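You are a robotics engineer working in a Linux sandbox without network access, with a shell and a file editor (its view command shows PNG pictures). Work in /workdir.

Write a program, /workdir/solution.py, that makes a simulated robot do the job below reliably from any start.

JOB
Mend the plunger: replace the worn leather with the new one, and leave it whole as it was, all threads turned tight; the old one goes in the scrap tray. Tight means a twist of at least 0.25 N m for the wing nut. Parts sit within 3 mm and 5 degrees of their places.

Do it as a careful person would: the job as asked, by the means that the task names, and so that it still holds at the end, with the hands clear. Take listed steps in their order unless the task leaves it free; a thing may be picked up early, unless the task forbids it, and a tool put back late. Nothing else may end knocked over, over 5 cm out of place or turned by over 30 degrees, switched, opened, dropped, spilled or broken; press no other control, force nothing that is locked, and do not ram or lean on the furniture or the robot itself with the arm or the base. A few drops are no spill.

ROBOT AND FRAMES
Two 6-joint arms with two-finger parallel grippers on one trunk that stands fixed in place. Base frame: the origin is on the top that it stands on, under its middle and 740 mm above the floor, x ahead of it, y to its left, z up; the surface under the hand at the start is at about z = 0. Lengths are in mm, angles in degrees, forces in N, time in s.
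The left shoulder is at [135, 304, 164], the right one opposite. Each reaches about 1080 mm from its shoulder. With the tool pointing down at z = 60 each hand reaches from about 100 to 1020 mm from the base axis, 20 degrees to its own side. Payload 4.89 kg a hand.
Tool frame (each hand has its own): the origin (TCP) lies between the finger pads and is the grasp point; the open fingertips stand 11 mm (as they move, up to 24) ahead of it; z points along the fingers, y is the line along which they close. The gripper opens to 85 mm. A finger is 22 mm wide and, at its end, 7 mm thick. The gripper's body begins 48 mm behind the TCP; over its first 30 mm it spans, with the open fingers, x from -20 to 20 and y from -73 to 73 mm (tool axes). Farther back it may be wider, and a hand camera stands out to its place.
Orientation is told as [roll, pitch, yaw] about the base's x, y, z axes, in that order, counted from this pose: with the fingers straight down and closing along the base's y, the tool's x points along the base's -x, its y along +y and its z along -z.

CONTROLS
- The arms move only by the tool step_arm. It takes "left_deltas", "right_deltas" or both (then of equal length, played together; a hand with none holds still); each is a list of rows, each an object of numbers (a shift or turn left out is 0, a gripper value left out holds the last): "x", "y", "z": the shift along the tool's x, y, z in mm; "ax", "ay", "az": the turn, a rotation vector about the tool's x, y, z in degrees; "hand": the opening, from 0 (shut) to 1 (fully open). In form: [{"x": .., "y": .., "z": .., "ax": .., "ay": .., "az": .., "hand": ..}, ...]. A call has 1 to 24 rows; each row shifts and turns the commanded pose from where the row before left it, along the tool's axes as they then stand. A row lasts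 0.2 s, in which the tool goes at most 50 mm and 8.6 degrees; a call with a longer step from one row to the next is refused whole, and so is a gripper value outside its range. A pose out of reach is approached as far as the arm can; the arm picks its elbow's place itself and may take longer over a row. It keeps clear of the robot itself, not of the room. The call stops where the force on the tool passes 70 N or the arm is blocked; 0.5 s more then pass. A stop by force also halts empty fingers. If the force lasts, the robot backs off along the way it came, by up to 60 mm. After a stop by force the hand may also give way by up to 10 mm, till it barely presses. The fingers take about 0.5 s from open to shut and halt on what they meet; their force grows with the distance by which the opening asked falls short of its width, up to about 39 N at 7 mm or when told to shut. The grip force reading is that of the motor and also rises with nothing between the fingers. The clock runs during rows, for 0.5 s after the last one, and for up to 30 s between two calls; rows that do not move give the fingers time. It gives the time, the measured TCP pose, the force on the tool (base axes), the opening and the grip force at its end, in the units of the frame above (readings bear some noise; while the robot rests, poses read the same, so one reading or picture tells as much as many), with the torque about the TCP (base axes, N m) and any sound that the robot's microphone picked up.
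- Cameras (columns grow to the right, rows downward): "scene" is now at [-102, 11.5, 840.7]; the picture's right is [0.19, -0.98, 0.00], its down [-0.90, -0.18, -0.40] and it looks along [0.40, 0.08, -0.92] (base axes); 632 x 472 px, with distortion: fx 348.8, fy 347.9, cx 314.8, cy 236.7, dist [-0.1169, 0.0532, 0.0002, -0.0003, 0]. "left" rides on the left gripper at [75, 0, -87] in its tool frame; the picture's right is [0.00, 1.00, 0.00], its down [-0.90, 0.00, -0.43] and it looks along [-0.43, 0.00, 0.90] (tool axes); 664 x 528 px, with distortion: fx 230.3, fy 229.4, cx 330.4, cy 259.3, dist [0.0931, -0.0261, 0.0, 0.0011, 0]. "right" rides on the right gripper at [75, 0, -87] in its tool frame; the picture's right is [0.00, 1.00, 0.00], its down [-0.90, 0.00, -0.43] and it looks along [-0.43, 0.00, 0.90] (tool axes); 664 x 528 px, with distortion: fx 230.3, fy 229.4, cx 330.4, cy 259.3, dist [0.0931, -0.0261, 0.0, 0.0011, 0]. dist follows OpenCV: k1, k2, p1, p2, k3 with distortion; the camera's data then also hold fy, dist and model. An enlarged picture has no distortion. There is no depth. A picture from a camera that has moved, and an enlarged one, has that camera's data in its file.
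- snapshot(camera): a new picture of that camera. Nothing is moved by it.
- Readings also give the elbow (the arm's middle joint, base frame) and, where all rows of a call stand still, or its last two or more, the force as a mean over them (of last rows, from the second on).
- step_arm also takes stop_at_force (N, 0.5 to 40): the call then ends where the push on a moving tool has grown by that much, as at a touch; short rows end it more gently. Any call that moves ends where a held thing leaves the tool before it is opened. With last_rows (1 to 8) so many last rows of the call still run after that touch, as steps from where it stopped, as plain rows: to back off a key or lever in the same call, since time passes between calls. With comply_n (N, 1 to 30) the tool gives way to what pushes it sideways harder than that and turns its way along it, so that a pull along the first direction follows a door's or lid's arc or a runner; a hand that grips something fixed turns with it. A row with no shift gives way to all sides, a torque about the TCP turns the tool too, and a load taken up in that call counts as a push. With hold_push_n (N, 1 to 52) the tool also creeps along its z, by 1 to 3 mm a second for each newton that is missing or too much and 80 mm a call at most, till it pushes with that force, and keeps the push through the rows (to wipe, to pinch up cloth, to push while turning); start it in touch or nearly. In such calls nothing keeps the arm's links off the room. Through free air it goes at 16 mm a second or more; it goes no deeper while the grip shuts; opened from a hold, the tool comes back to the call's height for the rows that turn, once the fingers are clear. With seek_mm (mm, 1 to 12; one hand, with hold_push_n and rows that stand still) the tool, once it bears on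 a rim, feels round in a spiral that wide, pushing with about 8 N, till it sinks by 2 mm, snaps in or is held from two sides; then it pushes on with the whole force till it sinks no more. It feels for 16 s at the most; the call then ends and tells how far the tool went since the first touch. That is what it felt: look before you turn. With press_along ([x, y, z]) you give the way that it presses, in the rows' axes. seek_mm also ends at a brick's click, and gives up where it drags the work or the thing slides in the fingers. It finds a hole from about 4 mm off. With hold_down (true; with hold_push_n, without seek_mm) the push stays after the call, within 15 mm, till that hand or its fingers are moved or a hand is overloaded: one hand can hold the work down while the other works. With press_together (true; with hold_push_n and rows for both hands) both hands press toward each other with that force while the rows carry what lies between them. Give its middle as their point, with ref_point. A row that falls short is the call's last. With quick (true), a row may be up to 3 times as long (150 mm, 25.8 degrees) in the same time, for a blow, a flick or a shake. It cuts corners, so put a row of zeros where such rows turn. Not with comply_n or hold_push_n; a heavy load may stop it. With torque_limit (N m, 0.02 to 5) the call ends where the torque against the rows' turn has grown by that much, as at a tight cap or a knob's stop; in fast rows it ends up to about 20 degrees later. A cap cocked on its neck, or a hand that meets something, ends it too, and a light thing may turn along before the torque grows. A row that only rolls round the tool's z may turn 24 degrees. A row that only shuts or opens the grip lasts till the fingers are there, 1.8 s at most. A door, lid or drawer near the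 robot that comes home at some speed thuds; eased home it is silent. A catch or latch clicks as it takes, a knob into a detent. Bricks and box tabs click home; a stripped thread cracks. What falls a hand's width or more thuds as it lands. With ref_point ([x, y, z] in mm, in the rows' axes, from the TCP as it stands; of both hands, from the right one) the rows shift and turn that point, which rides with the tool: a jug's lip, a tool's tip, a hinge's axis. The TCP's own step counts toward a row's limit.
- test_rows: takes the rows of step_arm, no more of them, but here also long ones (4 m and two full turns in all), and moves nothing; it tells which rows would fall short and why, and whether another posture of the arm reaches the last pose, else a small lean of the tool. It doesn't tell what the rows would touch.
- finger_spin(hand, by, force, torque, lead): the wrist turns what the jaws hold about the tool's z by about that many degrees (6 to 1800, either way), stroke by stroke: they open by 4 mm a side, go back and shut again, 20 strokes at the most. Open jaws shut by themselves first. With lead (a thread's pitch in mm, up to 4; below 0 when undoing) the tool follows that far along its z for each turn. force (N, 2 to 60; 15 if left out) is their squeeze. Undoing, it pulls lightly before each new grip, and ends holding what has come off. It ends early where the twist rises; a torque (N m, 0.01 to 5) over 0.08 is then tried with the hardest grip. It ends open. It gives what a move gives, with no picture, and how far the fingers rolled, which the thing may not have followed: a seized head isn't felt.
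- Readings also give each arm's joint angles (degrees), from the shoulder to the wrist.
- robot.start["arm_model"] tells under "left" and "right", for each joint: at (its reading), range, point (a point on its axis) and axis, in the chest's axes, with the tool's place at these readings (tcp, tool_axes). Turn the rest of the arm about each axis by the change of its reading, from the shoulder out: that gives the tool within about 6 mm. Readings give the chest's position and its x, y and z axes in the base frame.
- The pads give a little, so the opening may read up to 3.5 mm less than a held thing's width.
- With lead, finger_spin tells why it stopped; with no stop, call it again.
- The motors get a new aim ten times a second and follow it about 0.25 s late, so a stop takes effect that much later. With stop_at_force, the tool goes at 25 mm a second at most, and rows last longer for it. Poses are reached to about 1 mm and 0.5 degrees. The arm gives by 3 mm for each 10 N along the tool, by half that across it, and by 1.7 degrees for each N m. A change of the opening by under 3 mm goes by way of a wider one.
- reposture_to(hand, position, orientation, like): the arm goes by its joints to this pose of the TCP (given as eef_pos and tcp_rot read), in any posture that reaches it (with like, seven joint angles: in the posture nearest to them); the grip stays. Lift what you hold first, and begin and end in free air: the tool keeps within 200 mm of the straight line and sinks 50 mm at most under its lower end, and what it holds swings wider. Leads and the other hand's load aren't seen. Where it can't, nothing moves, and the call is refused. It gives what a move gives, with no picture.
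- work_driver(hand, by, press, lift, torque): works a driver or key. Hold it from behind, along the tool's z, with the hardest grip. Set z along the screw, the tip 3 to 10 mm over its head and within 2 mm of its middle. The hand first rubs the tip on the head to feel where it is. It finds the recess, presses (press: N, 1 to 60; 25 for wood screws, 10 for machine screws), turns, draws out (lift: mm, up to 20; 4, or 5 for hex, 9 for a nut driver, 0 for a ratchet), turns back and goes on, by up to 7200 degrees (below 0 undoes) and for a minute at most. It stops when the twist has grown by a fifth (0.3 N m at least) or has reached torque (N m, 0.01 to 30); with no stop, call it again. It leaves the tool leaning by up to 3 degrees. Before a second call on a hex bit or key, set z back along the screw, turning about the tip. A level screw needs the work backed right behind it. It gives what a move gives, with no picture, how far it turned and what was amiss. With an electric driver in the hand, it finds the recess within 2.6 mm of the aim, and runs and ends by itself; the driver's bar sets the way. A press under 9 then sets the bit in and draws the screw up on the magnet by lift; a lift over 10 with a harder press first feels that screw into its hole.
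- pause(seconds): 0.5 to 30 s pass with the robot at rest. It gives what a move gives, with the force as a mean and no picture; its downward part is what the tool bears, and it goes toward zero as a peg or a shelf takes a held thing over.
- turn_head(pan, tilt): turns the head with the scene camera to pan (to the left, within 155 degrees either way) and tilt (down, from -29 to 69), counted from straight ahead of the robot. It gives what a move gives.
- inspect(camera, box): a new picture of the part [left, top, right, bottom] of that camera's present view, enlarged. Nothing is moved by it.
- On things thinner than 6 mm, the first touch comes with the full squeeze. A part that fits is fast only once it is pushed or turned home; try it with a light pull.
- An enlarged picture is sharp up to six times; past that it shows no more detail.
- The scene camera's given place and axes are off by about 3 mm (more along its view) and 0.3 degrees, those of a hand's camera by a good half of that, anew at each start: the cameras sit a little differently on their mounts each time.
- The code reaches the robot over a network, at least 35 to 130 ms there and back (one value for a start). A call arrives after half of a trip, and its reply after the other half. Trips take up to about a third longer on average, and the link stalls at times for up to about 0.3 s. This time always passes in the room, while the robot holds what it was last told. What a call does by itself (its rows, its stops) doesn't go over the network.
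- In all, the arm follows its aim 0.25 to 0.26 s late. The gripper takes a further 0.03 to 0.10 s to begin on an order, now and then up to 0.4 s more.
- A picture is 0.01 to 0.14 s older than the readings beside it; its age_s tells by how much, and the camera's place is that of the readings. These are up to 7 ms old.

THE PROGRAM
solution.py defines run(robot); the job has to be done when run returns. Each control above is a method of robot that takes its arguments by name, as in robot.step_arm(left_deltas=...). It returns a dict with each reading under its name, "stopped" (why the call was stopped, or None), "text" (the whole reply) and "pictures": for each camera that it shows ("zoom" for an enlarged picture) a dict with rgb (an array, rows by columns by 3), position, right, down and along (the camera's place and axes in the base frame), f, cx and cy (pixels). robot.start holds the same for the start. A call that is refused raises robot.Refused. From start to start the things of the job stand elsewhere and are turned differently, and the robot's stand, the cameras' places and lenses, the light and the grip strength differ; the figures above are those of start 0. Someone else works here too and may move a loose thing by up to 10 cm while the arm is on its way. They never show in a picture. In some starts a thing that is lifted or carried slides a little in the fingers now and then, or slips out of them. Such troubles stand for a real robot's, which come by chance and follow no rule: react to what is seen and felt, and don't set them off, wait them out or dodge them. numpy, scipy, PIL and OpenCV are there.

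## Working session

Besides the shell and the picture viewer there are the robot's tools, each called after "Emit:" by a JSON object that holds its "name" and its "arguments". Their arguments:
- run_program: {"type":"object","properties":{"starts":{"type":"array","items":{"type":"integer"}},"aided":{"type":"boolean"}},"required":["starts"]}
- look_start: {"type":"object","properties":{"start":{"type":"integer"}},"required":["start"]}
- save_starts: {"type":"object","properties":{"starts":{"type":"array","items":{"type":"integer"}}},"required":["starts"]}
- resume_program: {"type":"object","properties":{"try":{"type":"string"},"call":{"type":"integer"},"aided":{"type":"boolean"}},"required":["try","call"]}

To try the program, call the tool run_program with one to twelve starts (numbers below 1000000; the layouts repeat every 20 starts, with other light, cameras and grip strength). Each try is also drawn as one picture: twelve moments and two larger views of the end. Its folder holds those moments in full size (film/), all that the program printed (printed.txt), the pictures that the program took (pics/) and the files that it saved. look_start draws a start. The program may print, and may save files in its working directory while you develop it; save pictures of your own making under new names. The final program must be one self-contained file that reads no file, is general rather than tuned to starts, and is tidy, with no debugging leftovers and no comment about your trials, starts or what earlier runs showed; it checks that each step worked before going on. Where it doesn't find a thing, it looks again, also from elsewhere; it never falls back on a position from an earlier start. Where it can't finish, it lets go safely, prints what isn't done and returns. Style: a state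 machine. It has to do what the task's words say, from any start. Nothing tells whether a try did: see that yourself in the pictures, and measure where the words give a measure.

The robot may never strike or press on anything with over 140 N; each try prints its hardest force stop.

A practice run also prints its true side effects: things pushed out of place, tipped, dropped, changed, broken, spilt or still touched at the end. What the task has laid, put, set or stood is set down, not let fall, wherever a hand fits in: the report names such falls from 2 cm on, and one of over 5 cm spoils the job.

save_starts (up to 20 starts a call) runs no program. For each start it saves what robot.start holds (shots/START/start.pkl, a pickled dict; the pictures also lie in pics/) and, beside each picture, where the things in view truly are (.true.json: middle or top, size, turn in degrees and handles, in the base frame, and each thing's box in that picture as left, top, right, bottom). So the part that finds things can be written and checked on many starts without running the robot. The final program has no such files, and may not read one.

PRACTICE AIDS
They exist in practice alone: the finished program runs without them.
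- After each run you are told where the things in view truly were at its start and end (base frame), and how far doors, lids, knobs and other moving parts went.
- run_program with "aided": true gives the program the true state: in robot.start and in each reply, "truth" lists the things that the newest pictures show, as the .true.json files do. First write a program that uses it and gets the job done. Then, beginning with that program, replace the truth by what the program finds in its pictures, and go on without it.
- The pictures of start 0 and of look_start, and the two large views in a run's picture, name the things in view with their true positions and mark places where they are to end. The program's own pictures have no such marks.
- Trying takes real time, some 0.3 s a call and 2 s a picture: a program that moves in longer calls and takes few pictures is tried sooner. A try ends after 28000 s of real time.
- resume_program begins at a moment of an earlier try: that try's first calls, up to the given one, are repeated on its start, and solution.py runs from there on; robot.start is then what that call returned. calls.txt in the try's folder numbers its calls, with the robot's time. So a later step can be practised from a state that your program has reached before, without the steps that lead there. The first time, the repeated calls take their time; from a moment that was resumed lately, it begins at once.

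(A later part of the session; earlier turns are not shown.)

```bash
cd /workdir; mkdir -p tmp; python3 -c "
import pickle,cv2,numpy as np
ims=[]
for s in range(20):
    d=pickle.load(open(f'shots/{s}/start.pkl','rb'))
    im=d['pictures']['scene']['rgb'][:,:,::-1].copy()
    cv2.putText(im,str(s),(5,30),0,1,(0,255,255),2)
    ims.append(im)
    print(s,d['left_eef_pos'],d['right_eef_pos'],d['left_tcp_rot'],d['right_tcp_rot'],d.get('head pan, tilt'),d['pictures']['scene']['position'],d['pictures']['scene']['along'],d.get('chest position'),d['left_joint angles'],d['right_joint angles'])
    if s<3: print(d.keys()); print(d['text'])
for k in range(4):
    L=ims[k*6:k*6+6]
    while len(L)<6: L.append(np.zeros_like(ims[0]))
    cv2.imwrite(f'tmp/sc{k}.jpg',np.vstack([np.hstack(L[:3]),np.hstack(L[3:])]))
"
```

```text
0 [542.6, 574.0, 320.3] [474.6, 4.0, 384.4] [0.0, 0.0, 0.0] [0.0, 0.0, 0.0] [11.2, 66.2] [-102.    11.5  840.7] [ 0.3958  0.0786 -0.915 ] [-0.1, 0.0, 164.0] [-33.0, -0.3, 0.0, 94.2, 93.9, 90.0, -33.0] [32.6, 12.0, 0.0, 71.1, 83.2, 90.0, 32.6]
dict_keys(['stopped', 'text', 'time_s', 'left_eef_pos', 'left_tcp_rot', 'left_wrist_force', 'left_wrist_torque', 'left_opening', 'left_grasp_force', 'left_joint angles', 'left_elbow', 'right_eef_pos', 'right_tcp_rot', 'right_wrist_force', 'right_wrist_torque', 'right_opening', 'right_grasp_force', 'right_joint angles', 'right_elbow', 'chest position', 'chest axes', 'head pan, tilt', 'pictures', 'arm_model'])
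time_s: 0.0
left_eef_pos: [542.6, 574.0, 320.3]
left_tcp_rot: [0.0, 0.0, 0.0]
left_wrist_force: [0.0, 0.9, -0.6]
left_wrist_torque: [0.03, -0.01, -0.04]
left_opening: 85.2
left_grasp_force: 0.1
left_joint angles: [-33.0, -0.3, 0.0, 94.2, 93.9, 90.0, -33.0]
left_elbow: [62.7, 411.9, 591.0]
right_eef_pos: [474.6, 4.0, 384.4]
right_tcp_rot: [0.0, 0.0, 0.0]
right_wrist_force: [0.3, -0.4, -0.3]
right_wrist_torque: [0.02, 0.03, 0.0]
right_opening: 85.0
right_grasp_force: 0.1
right_joint angles: [32.6, 12.0, 0.0, 71.1, 83.2, 90.0, 32.6]
right_elbow: [129.0, -365.0, 578.6]
chest position: [-0.1, 0.0, 164.0]
chest axes: [[1.0, 0.0, 0.0], [0.0, 1.0, 0.0], [0.0, 0.0, 1.0]]
head pan, tilt: [11.2, 66.2]
1 [567.4, 293.0, 387.1] [512.6, -227.9, 324.6] [0.0, 0.0, 0.0] [0.0, 0.0, 0.0] None [-2242.7   474.4   946.2] [ 0.6716 -0.6538 -0.3486] [-0.2, -0.1, 164.0] [-0.8, 2.1, 0.0, 82.0, 84.1, 90.0, -0.8] [7.2, -2.5, 0.0, 95.7, 93.2, 90.0, 7.2]
dict_keys(['stopped', 'text', 'time_s', 'left_eef_pos', 'left_tcp_rot', 'left_wrist_force', 'left_wrist_torque', 'left_opening', 'left_grasp_force', 'left_joint angles', 'left_elbow', 'right_eef_pos', 'right_tcp_rot', 'right_wrist_force', 'right_wrist_torque', 'right_opening', 'right_grasp_force', 'right_joint angles', 'right_elbow', 'chest position', 'chest axes', 'pictures', 'arm_model'])
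time_s: 0.0
left_eef_pos: [567.4, 293.0, 387.1]
left_tcp_rot: [0.0, 0.0, 0.0]
left_wrist_force: [-0.4, 0.2, -0.3]
left_wrist_torque: [0.02, 0.03, 0.0]
left_opening: 85.2
left_grasp_force: 0.0
left_joint angles: [-0.8, 2.1, 0.0, 82.0, 84.1, 90.0, -0.8]
left_elbow: [73.6, 412.3, 589.7]
right_eef_pos: [512.6, -227.9, 324.6]
right_tcp_rot: [0.0, 0.0, 0.0]
right_wrist_force: [-0.8, 0.0, 0.3]
right_wrist_torque: [0.03, 0.01, -0.01]
right_opening: 85.1
right_grasp_force: 0.1
right_joint angles: [7.2, -2.5, 0.0, 95.7, 93.2, 90.0, 7.2]
right_elbow: [41.2, -414.7, 588.6]
chest position: [-0.2, -0.1, 164.0]
chest axes: [[1.0, 0.0, 0.0], [0.0, 1.0, 0.0], [0.0, 0.0, 1.0]]
2 [543.8, 138.0, 316.7] [653.6, -281.9, 316.5] [0.0, 0.0, 0.0] [0.0, 0.0, 0.0] None [-2655.3  -291.6  1421.5] [ 0.7253 -0.4669 -0.5059] [-0.1, 0.0, 163.9] [16.4, 7.1, 0.0, 86.9, 94.0, 90.0, 16.4] [0.4, 14.0, 0.0, 78.6, 92.6, 90.0, 0.4]
dict_keys(['stopped', 'text', 'time_s', 'left_eef_pos', 'left_tcp_rot', 'left_wrist_force', 'left_wrist_torque', 'left_opening', 'left_grasp_force', 'left_joint angles', 'left_elbow', 'right_eef_pos', 'right_tcp_rot', 'right_wrist_force', 'right_wrist_torque', 'right_opening', 'right_grasp_force', 'right_joint angles', 'right_elbow', 'chest position', 'chest axes', 'pictures', 'arm_model'])
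time_s: 0.0
left_eef_pos: [543.8, 138.0, 316.7]
left_tcp_rot: [0.0, 0.0, 0.0]
left_wrist_force: [-0.1, 0.3, 0.6]
left_wrist_torque: [-0.04, 0.0, 0.01]
left_opening: 85.2
left_grasp_force: 0.1
left_joint angles: [16.4, 7.1, 0.0, 86.9, 94.0, 90.0, 16.4]
left_elbow: [109.0, 399.3, 587.3]
right_eef_pos: [653.6, -281.9, 316.5]
right_tcp_rot: [0.0, 0.0, 0.0]
right_wrist_force: [0.1, 0.9, 0.3]
right_wrist_torque: [-0.02, 0.0, 0.01]
right_opening: 85.2
right_grasp_force: 0.0
right_joint angles: [0.4, 14.0, 0.0, 78.6, 92.6, 90.0, 0.4]
right_elbow: [164.3, -415.3, 573.8]
chest position: [-0.1, 0.0, 163.9]
chest axes: [[1.0, 0.0, 0.0], [0.0, 1.0, 0.0], [0.0, 0.0, 1.0]]
3 [614.2, 304.8, 340.6] [517.9, -215.6, 346.0] [0.0, 0.0, 0.0] [0.0, 0.0, 0.0] None [-2935.9   266.2  1275.2] [ 0.7223 -0.582  -0.3734] [-0.2, 0.1, 164.0] [-2.0, 7.8, 0.0, 82.5, 90.3, 90.0, -2.0] [8.5, -1.2, 0.0, 91.3, 90.1, 90.0, 8.5]
4 [430.6, 447.3, 309.9] [560.6, 24.8, 320.8] [0.0, 0.0, 0.0] [0.0, 0.0, 0.0] None [-1109.9  2879.9  1112.7] [ 0.2594 -0.9267 -0.2721] [0.2, 0.1, 163.9] [-25.4, -20.0, 0.0, 111.7, 91.7, 90.0, -25.4] [30.1, 22.7, 0.0, 66.4, 89.1, 90.0, 30.1]
5 [629.7, 470.7, 336.8] [560.0, -30.9, 322.5] [0.0, 0.0, 0.0] [0.0, 0.0, 0.0] None [-320.9 2409.4  952.1] [ 0.0923 -0.9574 -0.2737] [0.2, 0.0, 164.1] [-18.6, 8.7, 0.0, 82.1, 90.8, 90.0, -18.6] [25.7, 17.4, 0.0, 73.3, 90.7, 90.0, 25.7]
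6 [458.7, 379.0, 348.4] [473.9, 28.3, 387.5] [0.0, 0.0, 0.0] [0.0, 0.0, 0.0] None [-664.1 1650.  1282. ] [ 0.2079 -0.8637 -0.4592] [0.1, -0.2, 163.9] [-13.7, -15.6, 0.0, 103.1, 87.5, 90.0, -13.7] [34.6, 14.6, 0.0, 67.5, 82.1, 90.0, 34.6]
7 [523.9, 200.4, 369.2] [653.2, -281.9, 272.1] [0.0, 0.0, 0.0] [0.0, 0.0, 0.1] None [-267.9 1645.3  788. ] [ 0.1009 -0.9479 -0.302 ] [-0.0, -0.1, 164.1] [10.2, 0.6, 0.0, 86.2, 86.7, 90.0, 10.2] [0.4, 14.6, 0.0, 84.4, 99.0, 90.0, 0.3]
8 [466.4, 88.6, 395.8] [653.4, -282.1, 271.9] [0.0, 0.0, 0.0] [0.0, 0.0, 0.0] None [-807.2 1518.8  979.8] [ 0.2914 -0.8946 -0.3387] [-0.0, 0.0, 164.0] [24.4, 2.4, 0.0, 80.3, 82.8, 90.0, 24.4] [0.4, 14.6, 0.0, 84.4, 99.0, 90.0, 0.4]
9 [533.6, 583.9, 379.3] [474.6, -5.4, 349.1] [0.0, 0.0, 0.0] [0.0, 0.0, 0.0] None [-262.9 1966.2  939.4] [ 0.1174 -0.9369 -0.3292] [-0.0, 0.0, 164.0] [-34.6, -1.0, 0.0, 86.3, 85.3, 90.0, -34.6] [31.8, 10.7, 0.0, 77.9, 88.6, 90.0, 31.8]
10 [493.9, 266.0, 391.6] [467.2, -84.5, 400.2] [0.0, 0.0, 0.0] [0.0, 0.0, 0.0] None [-169.2 2143.  1057.1] [ 0.0288 -0.9449 -0.326 ] [0.1, 0.1, 164.0] [2.6, -6.5, 0.0, 89.6, 83.0, 90.0, 2.6] [24.8, 2.9, 0.0, 79.2, 82.2, 90.0, 24.8]
11 [513.9, 225.2, 358.0] [535.9, -166.2, 383.1] [0.0, 0.0, 0.0] [0.0, 0.0, 0.0] None [-398.2 1615.7  952. ] [ 0.1476 -0.922  -0.3578] [0.0, 0.0, 164.0] [7.5, -2.2, 0.0, 90.5, 88.3, 90.0, 7.5] [13.7, 4.3, 0.0, 80.2, 84.5, 90.0, 13.7]
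12 [432.2, 457.9, 332.6] [472.8, 40.6, 297.9] [0.0, 0.0, 0.0] [0.0, 0.0, 0.0] None [-2451.1   869.4   973.7] [ 0.6857 -0.655  -0.3175] [0.1, 0.0, 164.0] [-26.8, -19.6, 0.0, 108.1, 88.5, 90.0, -26.8] [35.6, 15.5, 0.0, 79.5, 94.9, 90.0, 35.6]
13 [532.7, 175.6, 395.4] [511.1, -231.5, 376.3] [0.0, 0.0, 0.0] [0.0, 0.0, 0.0] None [-2326.4   327.5   860.2] [ 0.7392 -0.6008 -0.3044] [-0.0, -0.2, 164.1] [12.8, 3.6, 0.0, 79.2, 82.8, 90.0, 12.8] [6.8, -2.8, 0.0, 88.4, 85.6, 90.0, 6.8]
14 [507.7, 468.4, 376.0] [549.0, -114.9, 341.7] [0.0, 0.0, 0.0] [0.0, 0.0, 0.0] None [-3042.   -469.4  1469.9] [ 0.7664 -0.4413 -0.4668] [-0.2, 0.1, 164.0] [-23.5, -8.2, 0.0, 93.3, 85.1, 90.0, -23.5] [18.5, 9.3, 0.0, 80.6, 89.9, 90.0, 18.5]
15 [575.7, 544.2, 311.4] [560.6, 15.5, 323.7] [0.0, 0.0, 0.0] [0.0, 0.0, 0.0] None [-706.5 2368.9 1265.9] [ 0.2119 -0.9083 -0.3608] [0.1, 0.1, 164.0] [-28.2, 3.1, 0.0, 92.0, 95.1, 90.0, -28.2] [29.4, 21.8, 0.0, 67.2, 89.0, 90.0, 29.4]
16 [517.4, 217.0, 377.7] [533.7, -172.7, 321.8] [0.0, 0.0, 0.0] [0.1, 0.0, 0.0] None [-1174.7   836.5   841.6] [ 0.5635 -0.7256 -0.3949] [-0.0, 0.2, 164.3] [8.4, -1.2, 0.0, 86.7, 85.5, 90.0, 8.4] [13.0, 3.5, 0.0, 90.1, 93.6, 89.9, 13.1]
17 [568.7, 348.8, 307.7] [535.0, -169.5, 292.4] [0.0, 0.0, 0.0] [0.0, 0.0, 0.0] None [-2781.1   473.6  1116. ] [ 0.7286 -0.5855 -0.3553] [0.0, 0.1, 163.9] [-7.2, 0.8, 0.0, 94.9, 95.7, 90.0, -7.2] [13.3, 4.2, 0.0, 93.6, 97.8, 90.0, 13.4]
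18 [671.4, 408.3, 303.2] [556.4, -73.5, 350.3] [0.0, 0.0, 0.0] [0.1, 0.0, 0.0] None [-3692.    -72.8  1307.5] [ 0.8234 -0.4509 -0.3445] [0.0, 0.1, 164.1] [-11.6, 14.4, 0.0, 80.0, 94.4, 90.0, -11.6] [22.1, 13.4, 0.0, 74.4, 87.8, 89.9, 22.1]
19 [577.9, 520.2, 354.8] [388.6, -4.7, 382.7] [0.0, 0.0, 0.0] [0.0, 0.0, 0.0] None [-429.  1198.8  761. ] [ 0.3602 -0.8598 -0.3619] [-0.1, 0.1, 163.9] [-25.7, 2.5, 0.0, 86.3, 88.8, 90.0, -25.7] [37.0, 2.9, 0.0, 81.8, 84.7, 90.0, 37.0]
```

View /workdir/tmp/sc0.jpg

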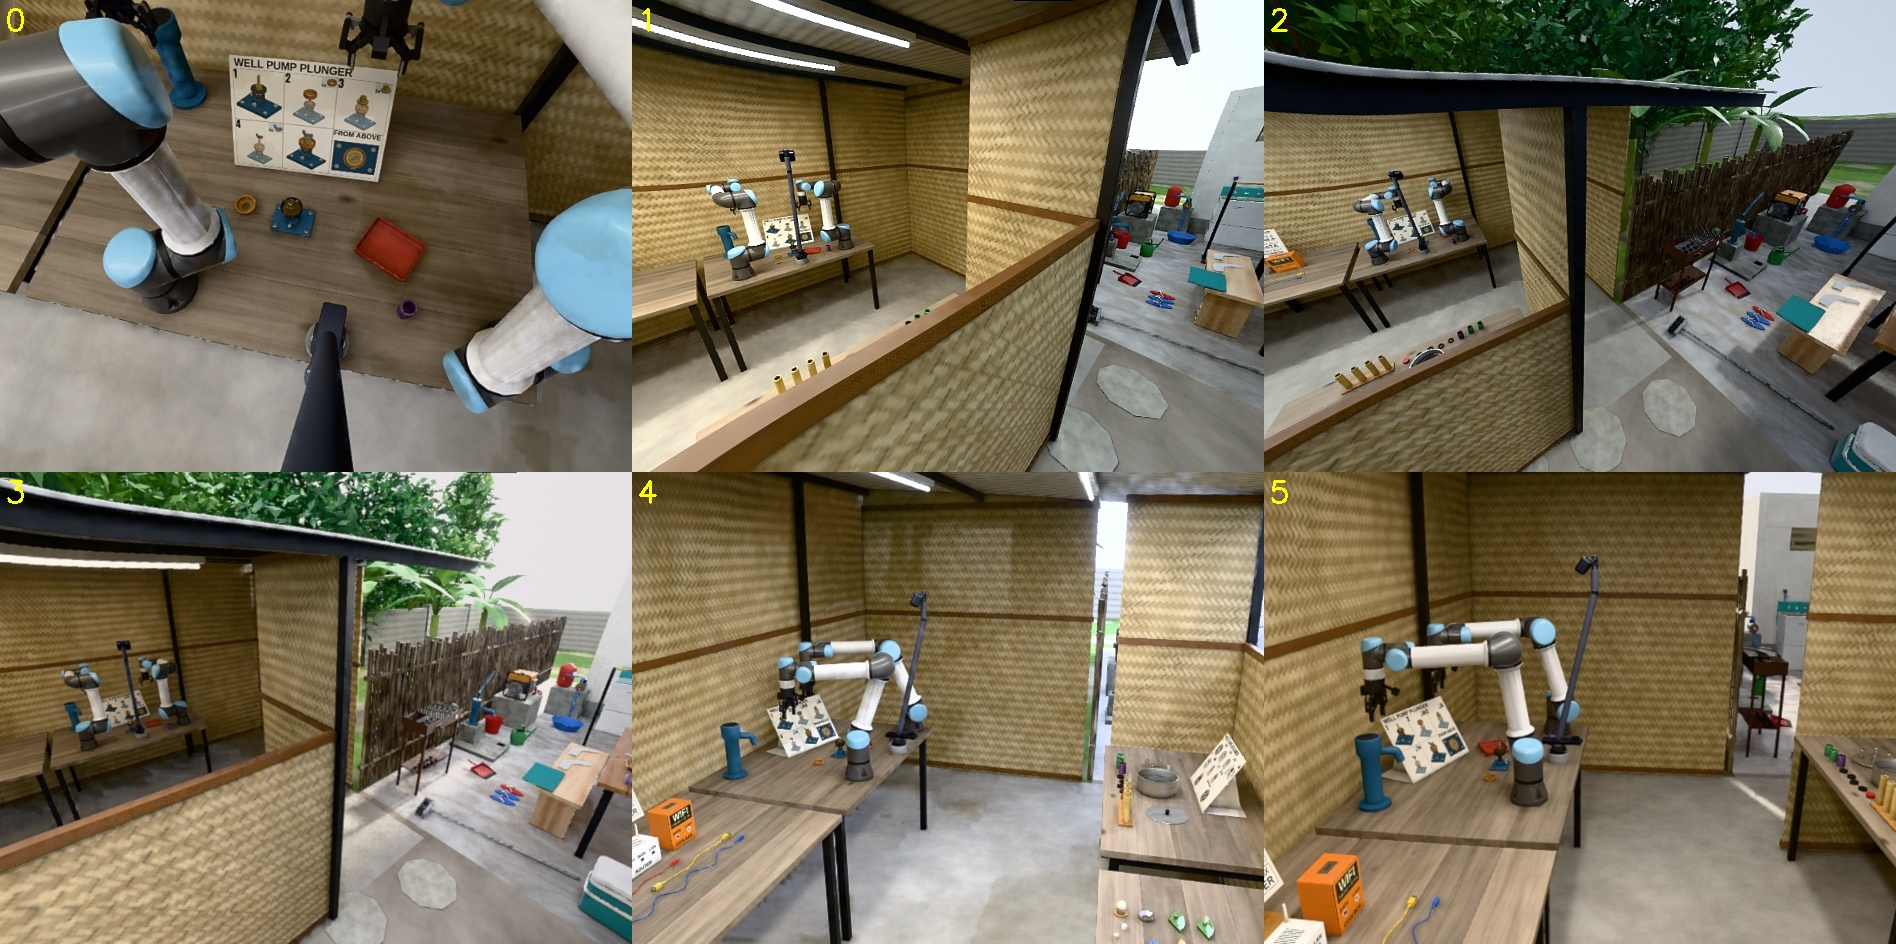

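View /workdir/tmp/sc1.jpg

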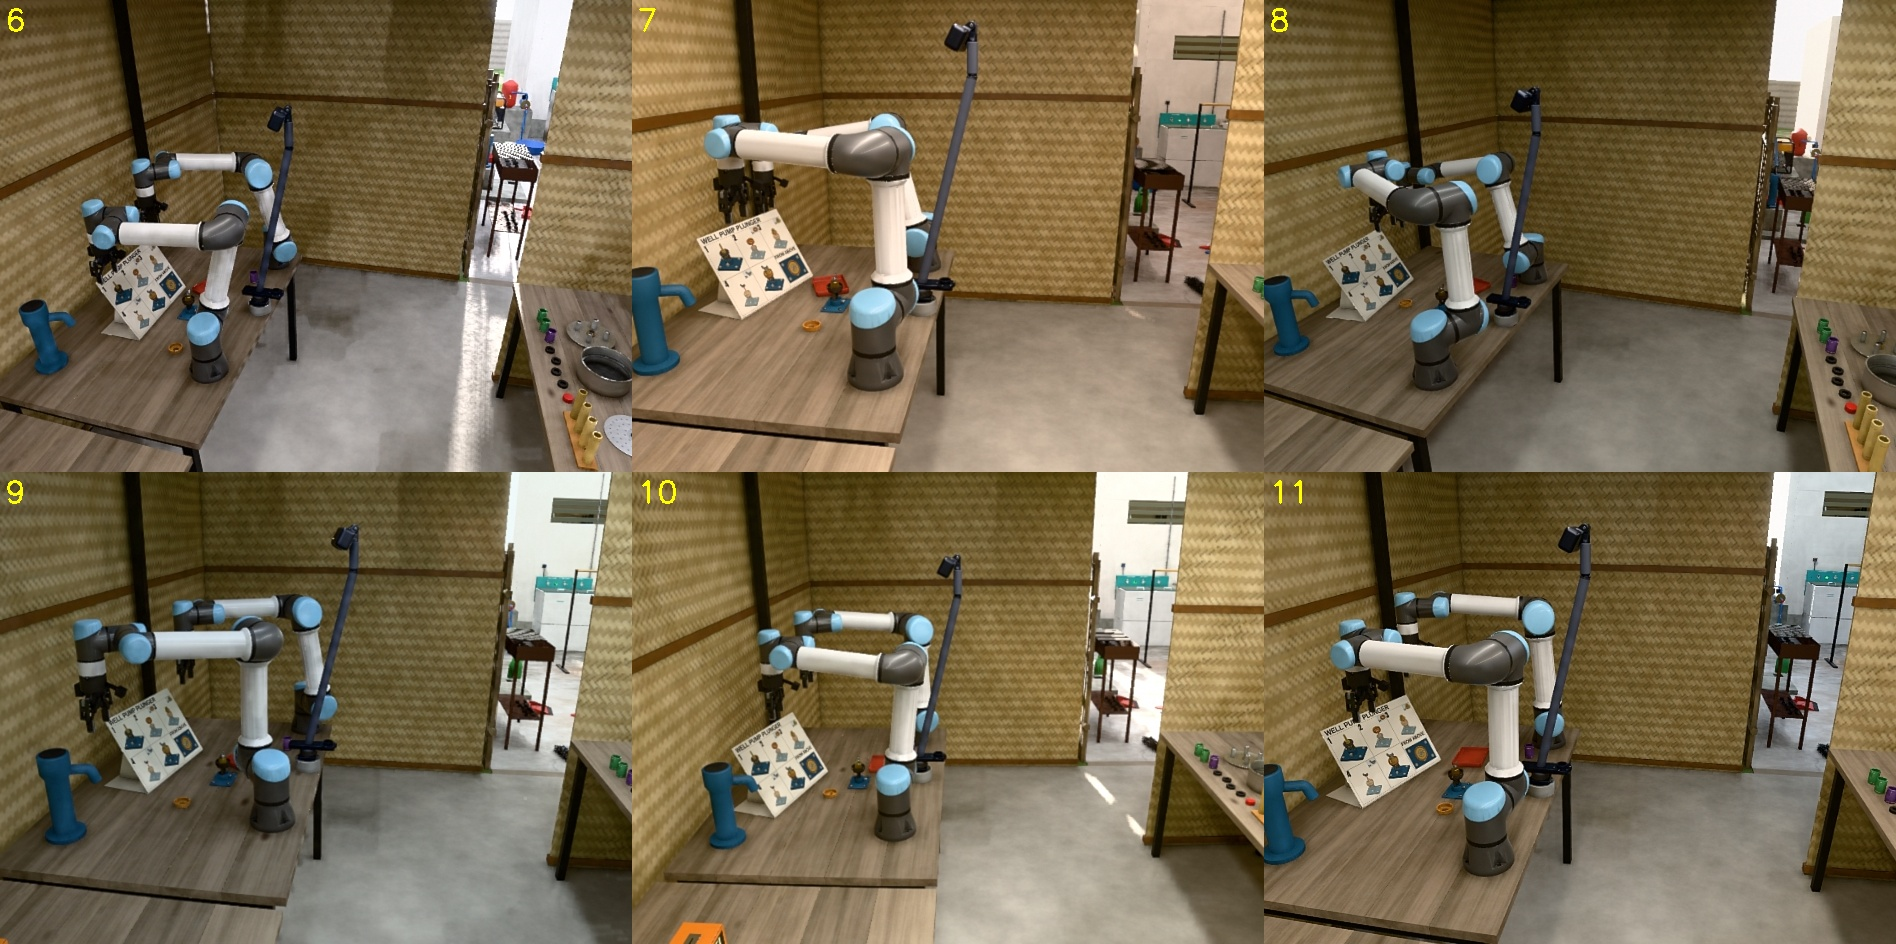

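Emit:
{"name": "look_start", "arguments": {"start": 1}}

```text
time_s: 0.0
left_eef_pos: [567.4, 293.0, 387.1]
left_tcp_rot: [0.0, 0.0, 0.0]
left_wrist_force: [-0.4, 0.2, -0.3]
left_wrist_torque: [0.02, 0.03, 0.0]
left_opening: 85.2
left_grasp_force: 0.0
left_joint angles: [-0.8, 2.1, 0.0, 82.0, 84.1, 90.0, -0.8]
left_elbow: [73.6, 412.3, 589.7]
right_eef_pos: [512.6, -227.9, 324.6]
right_tcp_rot: [0.0, 0.0, 0.0]
right_wrist_force: [-0.8, 0.0, 0.3]
right_wrist_torque: [0.03, 0.01, -0.01]
right_opening: 85.1
right_grasp_force: 0.1
right_joint angles: [7.2, -2.5, 0.0, 95.7, 93.2, 90.0, 7.2]
right_elbow: [41.2, -414.7, 588.6]
chest position: [-0.2, -0.1, 164.0]
chest axes: [[1.0, 0.0, 0.0], [0.0, 1.0, 0.0], [0.0, 0.0, 1.0]]
pictures: runs/002_start1/pics/000_scene.png, runs/002_start1/pics/000_right.png, runs/002_start1/pics/000_left.png
```

```bash
cd /workdir; python3 -c "
import pickle,cv2,numpy as np
ims=[]
for s in range(20):
    d=pickle.load(open(f'shots/{s}/start.pkl','rb'))
    for c in ['left','right']:
        p=d['pictures'][c]
        im=p['rgb'][:,:,::-1].copy()
        print(s,c,im.shape,p['f'],p['cx'],p['cy'],p.get('dist'),np.round(p['position']-np.array(d[c+'_eef_pos']),1),p['along'])
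        im=cv2.resize(im,(400,318),interpolation=cv2.INTER_AREA)
        cv2.putText(im,str(s)+c,(5,300),0,1,(0,255,255),2)
        ims.append(im)
for k in range(2):
    L=ims[k*20:k*20+20]
    cv2.imwrite(f'tmp/h{k}.jpg',np.vstack([np.hstack(L[i*4:i*4+4]) for i in range(5)]))
"
```

```text
0 left (528, 664, 3) 230.3 330.4 259.3 [ 0.0931 -0.0261  0.      0.0011  0.    ] [-75.2   0.1  86.5] [ 4.294e-01 -4.000e-04 -9.031e-01]
0 right (528, 664, 3) 230.3 330.4 259.3 [ 0.0931 -0.0261  0.      0.0011  0.    ] [-73.8   0.   87.9] [ 4.298e-01 -5.000e-04 -9.029e-01]
1 left (528, 664, 3) 230.3 330.4 259.3 [ 0.0931 -0.0261  0.      0.0011  0.    ] [-74.8   0.6  86.9] [ 4.311e-01 -1.000e-04 -9.023e-01]
1 right (528, 664, 3) 230.3 330.4 259.3 [ 0.0931 -0.0261  0.      0.0011  0.    ] [-75.6  -1.   87.8] [ 4.313e-01  1.000e-04 -9.022e-01]
2 left (528, 664, 3) 230.3 330.4 259.3 [ 0.0931 -0.0261  0.      0.0011  0.    ] [-75.3  -0.2  86.8] [ 0.4308 -0.0011 -0.9024]
2 right (528, 664, 3) 230.3 330.4 259.3 [ 0.0931 -0.0261  0.      0.0011  0.    ] [-74.5   0.8  87.9] [ 0.4311 -0.0011 -0.9024]
3 left (528, 664, 3) 230.3 330.4 259.3 [ 0.0931 -0.0261  0.      0.0011  0.    ] [-74.7   0.   86.8] [ 0.4289  0.0014 -0.9033]
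3 right (528, 664, 3) 230.3 330.4 259.3 [ 0.0931 -0.0261  0.      0.0011  0.    ] [-76.1  -0.6  88.1] [ 0.4289  0.0019 -0.9034]
4 left (528, 664, 3) 230.3 330.4 259.3 [ 0.0931 -0.0261  0.      0.0011  0.    ] [-75.    0.1  86.9] [ 4.294e-01  2.000e-04 -9.031e-01]
4 right (528, 664, 3) 230.3 330.4 259.3 [ 0.0931 -0.0261  0.      0.0011  0.    ] [-75.6  -0.7  87.6] [ 4.294e-01  5.000e-04 -9.031e-01]
5 left (528, 664, 3) 230.3 330.4 259.3 [ 0.0931 -0.0261  0.      0.0011  0.    ] [-75.3  -0.2  86.7] [ 4.296e-01 -5.000e-04 -9.031e-01]
5 right (528, 664, 3) 230.3 330.4 259.3 [ 0.0931 -0.0261  0.      0.0011  0.    ] [-75.    1.1  87.9] [ 4.298e-01  1.000e-04 -9.030e-01]
6 left (528, 664, 3) 230.3 330.4 259.3 [ 0.0931 -0.0261  0.      0.0011  0.    ] [-75.4  -0.1  87.3] [ 4.319e-01 -5.000e-04 -9.019e-01]
6 right (528, 664, 3) 230.3 330.4 259.3 [ 0.0931 -0.0261  0.      0.0011  0.    ] [-74.6   0.4  87.9] [ 4.318e-01 -6.000e-04 -9.020e-01]
7 left (528, 664, 3) 230.3 330.4 259.3 [ 0.0931 -0.0261  0.      0.0011  0.    ] [-75.3   0.   87. ] [ 4.306e-01  8.000e-04 -9.026e-01]
7 right (528, 664, 3) 230.3 330.4 259.3 [ 0.0931 -0.0261  0.      0.0011  0.    ] [-74.1   0.8  88.2] [ 0.431   0.001  -0.9023]
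8 left (528, 664, 3) 230.3 330.4 259.3 [ 0.0931 -0.0261  0.      0.0011  0.    ] [-75.3   0.2  87.1] [ 4.296e-01  4.000e-04 -9.031e-01]
8 right (528, 664, 3) 230.3 330.4 259.3 [ 0.0931 -0.0261  0.      0.0011  0.    ] [-74.7  -0.4  87.8] [ 4.296e-01  4.000e-04 -9.030e-01]
9 left (528, 664, 3) 230.3 330.4 259.3 [ 0.0931 -0.0261  0.      0.0011  0.    ] [-75.1  -0.3  86.8] [ 4.302e-01 -2.000e-04 -9.027e-01]
9 right (528, 664, 3) 230.3 330.4 259.3 [ 0.0931 -0.0261  0.      0.0011  0.    ] [-75.    0.9  87.5] [ 4.303e-01  2.000e-04 -9.027e-01]
10 left (528, 664, 3) 230.3 330.4 259.3 [ 0.0931 -0.0261  0.      0.0011  0.    ] [-74.6  -0.2  87.3] [ 0.4311  0.0011 -0.9023]
10 right (528, 664, 3) 230.3 330.4 259.3 [ 0.0931 -0.0261  0.      0.0011  0.    ] [-75.8   0.3  87.6] [ 0.4309  0.0011 -0.9024]
11 left (528, 664, 3) 230.3 330.4 259.3 [ 0.0931 -0.0261  0.      0.0011  0.    ] [-75.4  -0.2  87.1] [ 4.300e-01 -7.000e-04 -9.029e-01]
11 right (528, 664, 3) 230.3 330.4 259.3 [ 0.0931 -0.0261  0.      0.0011  0.    ] [-74.4   0.1  87.9] [ 4.300e-01 -7.000e-04 -9.028e-01]
12 left (528, 664, 3) 230.3 330.4 259.3 [ 0.0931 -0.0261  0.      0.0011  0.    ] [-75.2  -0.5  87.2] [ 0.4298 -0.0016 -0.9029]
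12 right (528, 664, 3) 230.3 330.4 259.3 [ 0.0931 -0.0261  0.      0.0011  0.    ] [-75.2   1.1  88. ] [ 0.4299 -0.0015 -0.9029]
13 left (528, 664, 3) 230.3 330.4 259.3 [ 0.0931 -0.0261  0.      0.0011  0.    ] [-75.1  -0.4  86.7] [ 4.304e-01  9.000e-04 -9.027e-01]
13 right (528, 664, 3) 230.3 330.4 259.3 [ 0.0931 -0.0261  0.      0.0011  0.    ] [-74.5   0.8  87.9] [ 4.307e-01  8.000e-04 -9.025e-01]
14 left (528, 664, 3) 230.3 330.4 259.3 [ 0.0931 -0.0261  0.      0.0011  0.    ] [-74.5   0.2  86.8] [ 4.315e-01 -7.000e-04 -9.021e-01]
14 right (528, 664, 3) 230.3 330.4 259.3 [ 0.0931 -0.0261  0.      0.0011  0.    ] [-75.8  -0.5  88. ] [ 4.315e-01 -2.000e-04 -9.021e-01]
15 left (528, 664, 3) 230.3 330.4 259.3 [ 0.0931 -0.0261  0.      0.0011  0.    ] [-75.    0.4  86.7] [ 4.303e-01 -2.000e-04 -9.027e-01]
15 right (528, 664, 3) 230.3 330.4 259.3 [ 0.0931 -0.0261  0.      0.0011  0.    ] [-75.   -1.3  87.8] [ 4.299e-01  1.000e-04 -9.029e-01]
16 left (528, 664, 3) 230.3 330.4 259.3 [ 0.0931 -0.0261  0.      0.0011  0.    ] [-74.8   0.3  87.3] [ 4.313e-01 -4.000e-04 -9.022e-01]
16 right (528, 664, 3) 230.3 330.4 259.3 [ 0.0931 -0.0261  0.      0.0011  0.    ] [-75.7   0.4  87.8] [ 4.320e-01  7.000e-04 -9.019e-01]
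17 left (528, 664, 3) 230.3 330.4 259.3 [ 0.0931 -0.0261  0.      0.0011  0.    ] [-75.4   0.3  87.1] [ 4.314e-01 -6.000e-04 -9.022e-01]
17 right (528, 664, 3) 230.3 330.4 259.3 [ 0.0931 -0.0261  0.      0.0011  0.    ] [-74.2  -0.5  87.9] [ 4.316e-01 -3.000e-04 -9.021e-01]
18 left (528, 664, 3) 230.3 330.4 259.3 [ 0.0931 -0.0261  0.      0.0011  0.    ] [-74.6  -0.1  86.9] [ 0.4299 -0.0019 -0.9029]
18 right (528, 664, 3) 230.3 330.4 259.3 [ 0.0931 -0.0261  0.      0.0011  0.    ] [-76.1   0.2  87.9] [ 4.293e-01 -7.000e-04 -9.032e-01]
19 left (528, 664, 3) 230.3 330.4 259.3 [ 0.0931 -0.0261  0.      0.0011  0.    ] [-74.5  -0.2  86.6] [ 4.327e-01 -9.000e-04 -9.016e-01]
19 right (528, 664, 3) 230.3 330.4 259.3 [ 0.0931 -0.0261  0.      0.0011  0.    ] [-76.1   0.2  87.9] [ 4.332e-01 -1.000e-04 -9.013e-01]
```

View /workdir/tmp/h0.jpg

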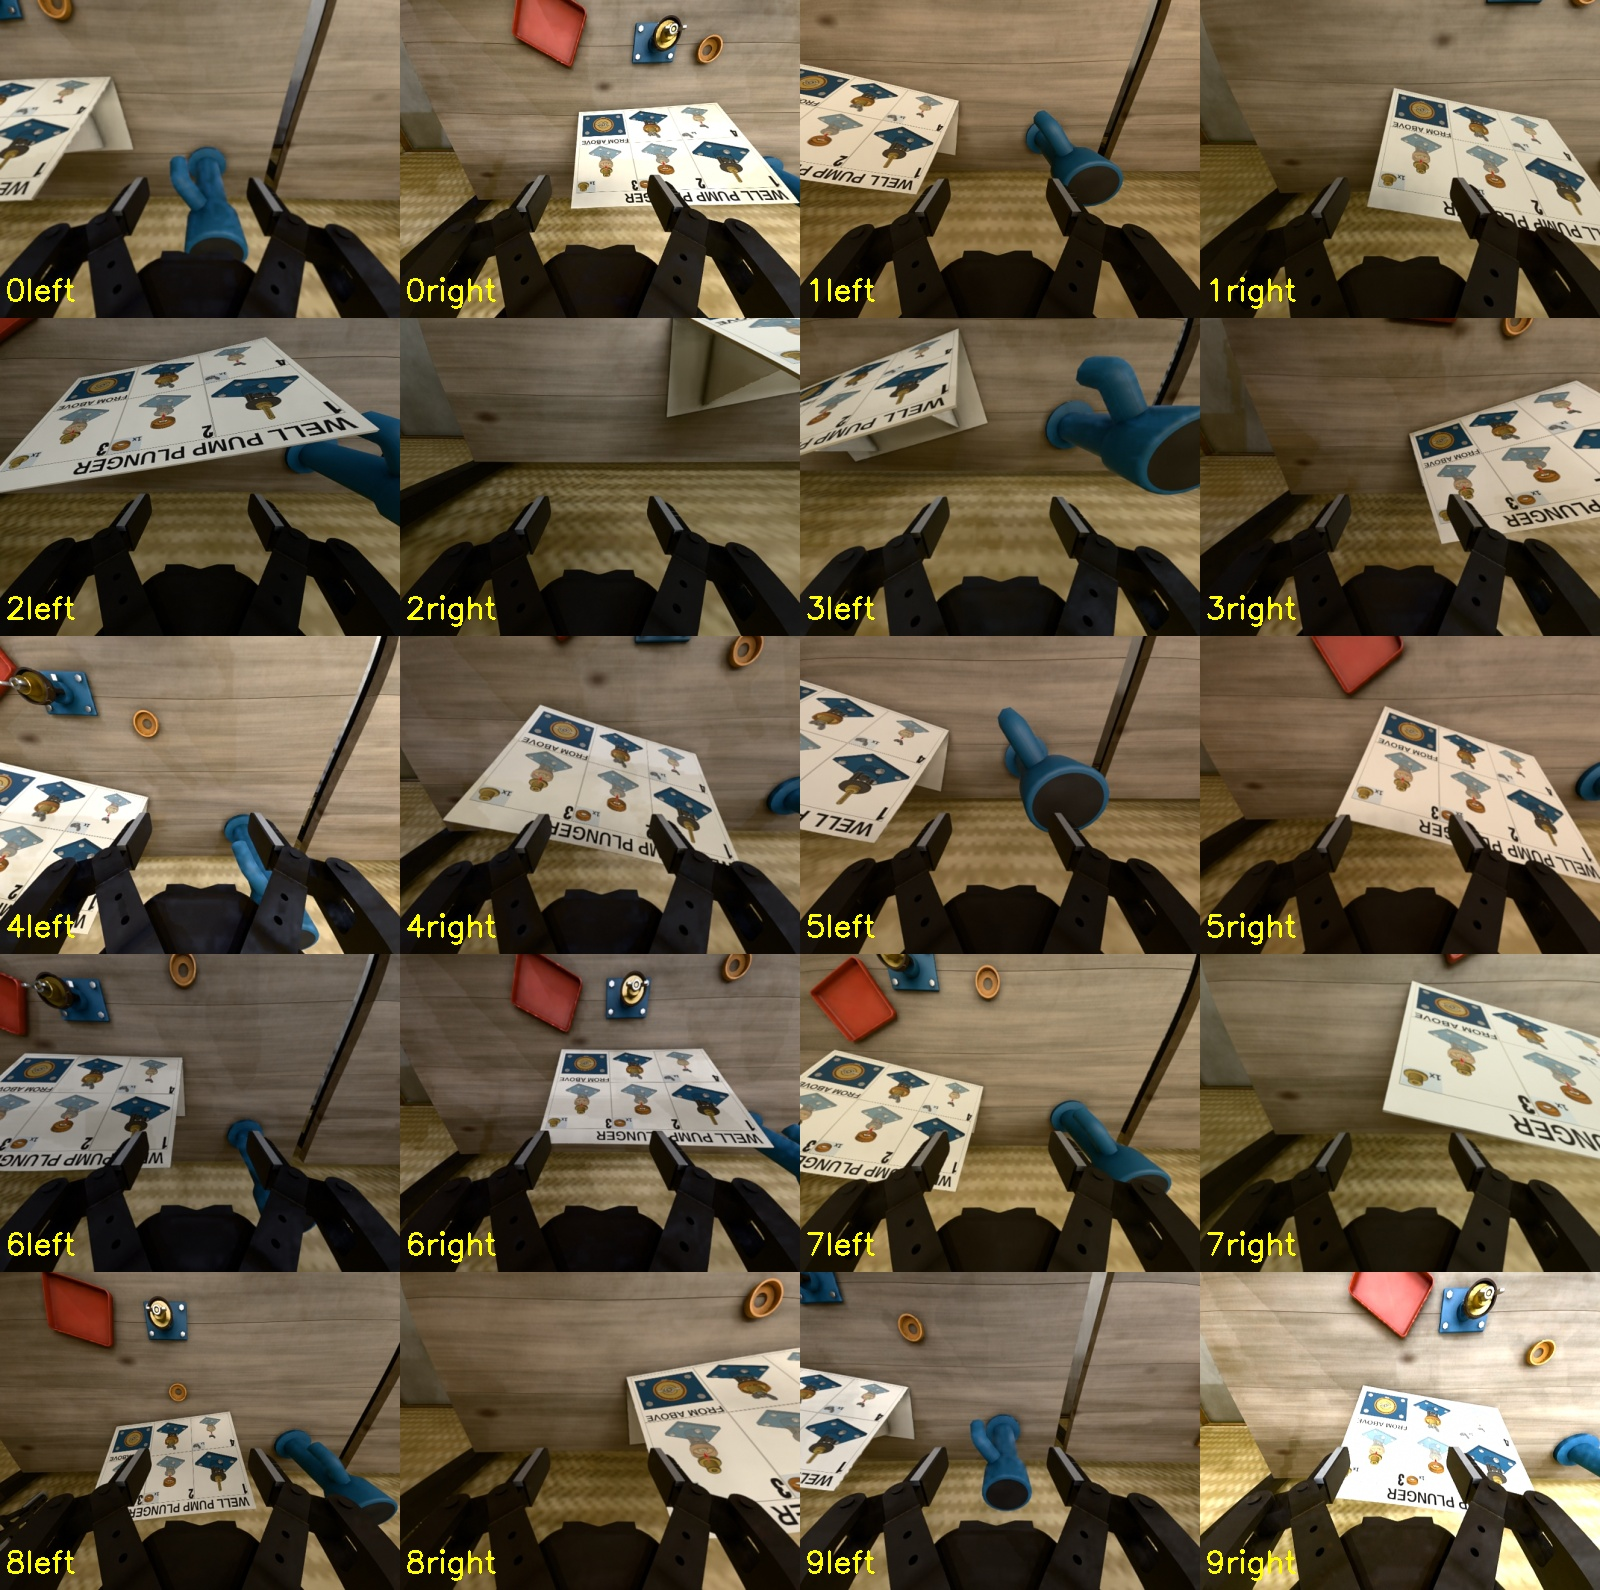

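```bash
cd /workdir; cat > lib0.py <<'EOF'
import numpy as np, cv2, pickle
from scipy.spatial.transform import Rotation as Rot
R0 = np.diag([-1.0, 1.0, -1.0])
def rpy_to_R(rpy): return Rot.from_euler('xyz', rpy, degrees=True).as_matrix() @ R0
def R_to_rpy(R): return Rot.from_matrix(R @ R0.T).as_euler('xyz', degrees=True)
class Arm:
    def __init__(s, robot, side):
        s.r = robot; s.side = side; s.last = robot.start
    def upd(s, rep):
        if s.side + '_eef_pos' in rep: s.last = rep
        return rep
    @property
    def p(s): return np.array(s.last[s.side + '_eef_pos'], float)
    @property
    def R(s): return rpy_to_R(s.last[s.side + '_tcp_rot'])
    def rows(s, p, R, step=45., astep=8., hand=None, p0=None, R0_=None):
        p0 = s.p if p0 is None else p0; Ra = s.R if R0_ is None else R0_
        rv = Rot.from_matrix(Ra.T @ R).as_rotvec(degrees=True)
        n = int(max(1, np.ceil(np.linalg.norm(p - p0) / step), np.ceil(np.linalg.norm(rv) / astep)))
        out = []
        for i in range(n):
            Ri = Ra @ Rot.from_rotvec(rv * i / n, degrees=True).as_matrix()
            d = Ri.T @ (p - p0) / n
            row = dict(x=d[0], y=d[1], z=d[2], ax=rv[0] / n, ay=rv[1] / n, az=rv[2] / n)
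            if hand is not None: row['hand'] = hand
            out.append({k: float(v) for k, v in row.items()})
        return out
    def step(s, rows, **kw):
        for i in range(0, len(rows), 24):
            rep = s.upd(s.r.step_arm(**{s.side + '_deltas': rows[i:i + 24]}, **kw))
            if rep['stopped']: print('STOPPED', rep['stopped']); break
        return rep
    def go(s, p, rpy=None, hand=None, step=45., **kw):
        R = s.R if rpy is None else rpy_to_R(rpy)
        return s.step(s.rows(np.array(p, float), R, hand=hand, step=step), **kw)
    def show(s, tag=''):
        l = s.last; k = s.side
        print(tag, 't', l['time_s'], 'p', l[k+'_eef_pos'], 'r', l[k+'_tcp_rot'], 'F', l[k+'_wrist_force'], 'T', l[k+'_wrist_torque'], 'op', l[k+'_opening'], 'gf', l[k+'_grasp_force'], 'q', l[k+'_joint angles'], l['stopped'])
def save(name, pic):
    cv2.imwrite(name + '.png', pic['rgb'][:, :, ::-1])
    pickle.dump(pic, open(name + '.pkl', 'wb'))
EOF
cat > mk.sh <<'EOF'
#!/bin/bash
cat lib0.py $1 > solution.py
EOF
chmod +x mk.sh
cat > e1.py <<'EOF'
def run(robot):
    print([a for a in dir(robot) if not a.startswith('_')])
    print(robot.start.get('truth'))
    r = robot.inspect(camera='scene', box=[225, 50, 405, 185]); print(r['text']); print(r.keys(), r['pictures'].keys())
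    print({k: (v if k != 'rgb' else v.shape) for k, v in r['pictures']['zoom'].items()})
    r = robot.inspect(camera='scene', box=[225, 65, 315, 125])
    r = robot.inspect(camera='scene', box=[300, 65, 400, 135])
    r = robot.inspect(camera='scene', box=[225, 115, 325, 180])
    r = robot.inspect(camera='scene', box=[225, 180, 325, 250])
    A = Arm(robot, 'right')
    r = A.go([330, 100, 330], [0, 0, 0]); A.show(); print(r['text']); print(r.keys(), r['pictures'].keys())
    r = robot.snapshot(camera='right'); print(r['text']); print(r.keys(), r['pictures'].keys())
    r = A.go([300, 150, 170], [0, 0, 0]); A.show()
    r = robot.snapshot(camera='right')
    r = robot.inspect(camera='right', box=[230, 130, 430, 330])
    r = A.go([215, 150, 170], [0, -30, 0]); A.show()
    r = A.go([215, 150, 80], [0, -30, 0]); A.show()
    r = robot.snapshot(camera='right')
    r = robot.inspect(camera='right', box=[230, 130, 430, 330])
    r = A.go([215, 150, 220], [0, 0, 0]); A.show()
    r = A.go([317, 287, 220], [0, 0, 0]); A.show()
    r = A.go([317, 287, 70], [0, 0, 0]); A.show()
    r = robot.snapshot(camera='right')
    r = robot.inspect(camera='right', box=[230, 130, 430, 330])
    r = A.go([317, 287, 220], [0, 0, 0]); A.show()
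EOF
./mk.sh e1.py
```

```text
(no output)
```

Emit:
{"name": "run_program", "arguments": {"starts": [0], "aided": true}}

```text
start 0: the program ran to its end; ended at 12 s after 20 calls; force stops 0; side effects: none; picture: runs/003_start0/film.png
truly, at the start (base frame, mm): new leather middle [317.0, 287.0, 8.0], turned -13.0 degrees; follower middle [300.0, 150.0, 81.0], turned -90.0 degrees; wing nut middle [300.0, 150.0, 105.0], turned -90.0 degrees; worn leather middle [300.0, 150.0, 72.0], turned -90.0 degrees; scrap tray top [265.0, -115.0, 4.0], turned -115.0 degrees; pump barrel middle [662.0, 580.0, 140.0], turned -55.0 degrees; leaflet middle [552.0, 155.0, 133.0], turned -87.0 degrees; scrap tray middle [265.0, -115.0, 11.0], turned -115.0 degrees
truly, at the end (base frame, mm): new leather middle [317.0, 287.0, 8.0], turned -13.0 degrees; follower middle [300.0, 150.0, 81.0], turned -90.0 degrees; wing nut middle [300.0, 150.0, 105.0], turned -90.0 degrees; worn leather middle [300.0, 150.0, 72.0], turned -90.0 degrees; scrap tray top [265.0, -115.0, 4.0], turned -115.0 degrees; pump barrel middle [662.0, 580.0, 140.0], turned -55.0 degrees; leaflet middle [552.0, 155.0, 133.0], turned -87.0 degrees
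-0.02] op 85.0 gf 0.2 q [49.5, 10.6, 0.0, 80.7, 91.3, 90.2, 49.5] None
time_s: 2.0
left_eef_pos: [542.6, 574.0, 320.3]
left_tcp_rot: [0.0, 0.0, 0.0]
left_wrist_force: [-0.3, 0.6, -0.1]
left_wrist_torque: [0.0, -0.04, -0.01]
left_opening: 85.2
left_grasp_force: 0.1
left_joint angles: [-33.0, -0.3, 0.0, 94.2, 93.9, 90.0, -33.0]
left_elbow: [62.7, 411.9, 591.0]
right_eef_pos: [329.2, 99.8, 330.7]
right_tcp_rot: [-0.1, -0.1, 0.0]
right_wrist_force: [-0.5, -0.6, 0.4]
right_wrist_torque: [0.0, -0.03, -0.02]
right_opening: 85.0
right_grasp_force: 0.2
right_joint angles: [49.5, 10.6, 0.0, 80.7, 91.3, 90.2, 49.5]
right_elbow: [107.6, -357.2, 583.4]
right joints allow a turn about the tool's z of: [120.0, -220.0]
chest position: [-0.1, 0.0, 164.0]
chest axes: [[1.0, 0.0, 0.0], [0.0, 1.0, 0.0], [0.0, 0.0, 1.0]]
head pan, tilt: [11.2, 66.2]
dict_keys(['stopped', 'text', 'time_s', 'left_eef_pos', 'left_tcp_rot', 'left_wrist_force', 'left_wrist_torque', 'left_opening', 'left_grasp_force', 'left_joint angles', 'left_elbow', 'right_eef_pos', 'right_tcp_rot', 'right_wrist_force', 'right_wrist_torque', 'right_opening', 'right_grasp_force', 'right_joint angles', 'right_elbow', "right joints allow a turn about the tool's z of", 'chest position', 'chest axes', 'head pan, tilt', 'truth', 'pictures']) dict_keys([])
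taken
dict_keys(['stopped', 'text', 'taken', 'truth', 'pictures']) dict_keys(['right'])
 t 3.4 p [300.0, 150.1, 170.3] r [-0.1, 0.0, 0.0] F [-0.6, 0.3, 1.6] T [-0.04, 0.0, -0.01] op 85.0 gf 0.5 q [54.7, 19.7, 0.0, 93.1, 112.7, 90.1, 54.7] None
 t 4.9 p [215.9, 150.7, 168.7] r [0.2, -30.1, -0.1] F [0.5, 0.3, 0.4] T [0.01, 0.01, 0.01] op 85.0 gf 0.0 q [73.0, 17.1, 0.0, 105.1, 132.0, 118.6, 70.6] None
 t 5.9 p [214.1, 148.9, 79.6] r [0.1, -30.1, -0.1] F [-0.6, -0.1, -0.7] T [0.01, 0.01, -0.02] op 85.0 gf 0.1 q [73.1, 24.8, 0.0, 110.2, 144.6, 118.6, 70.7] None
 t 7.5 p [216.4, 150.8, 220.0] r [0.2, 0.1, 0.0] F [-0.7, 0.3, 0.1] T [0.01, -0.01, 0.01] op 85.0 gf 0.0 q [61.5, 13.7, 0.0, 93.3, 107.2, 89.8, 61.4] None
 t 8.9 p [317.1, 287.2, 219.0] r [-0.3, 0.3, 0.0] F [-0.2, -1.1, 0.2] T [0.01, 0.03, -0.03] op 85.0 gf 0.1 q [59.7, 36.5, 0.0, 59.9, 96.0, 89.9, 59.7] None
 t 10.2 p [316.3, 285.8, 71.2] r [0.0, 0.1, 0.0] F [-0.3, 0.9, -0.1] T [-0.06, 0.04, -0.03] op 85.0 gf 0.0 q [59.7, 41.9, 0.0, 73.3, 115.2, 89.9, 59.7] None
 t 11.7 p [316.4, 288.0, 219.6] r [0.0, -0.3, 0.0] F [-0.1, 0.0, 0.3] T [0.03, 0.03, 0.01] op 85.0 gf 0.1 q [59.9, 36.2, 0.0, 60.5, 96.8, 90.3, 59.9] None
```

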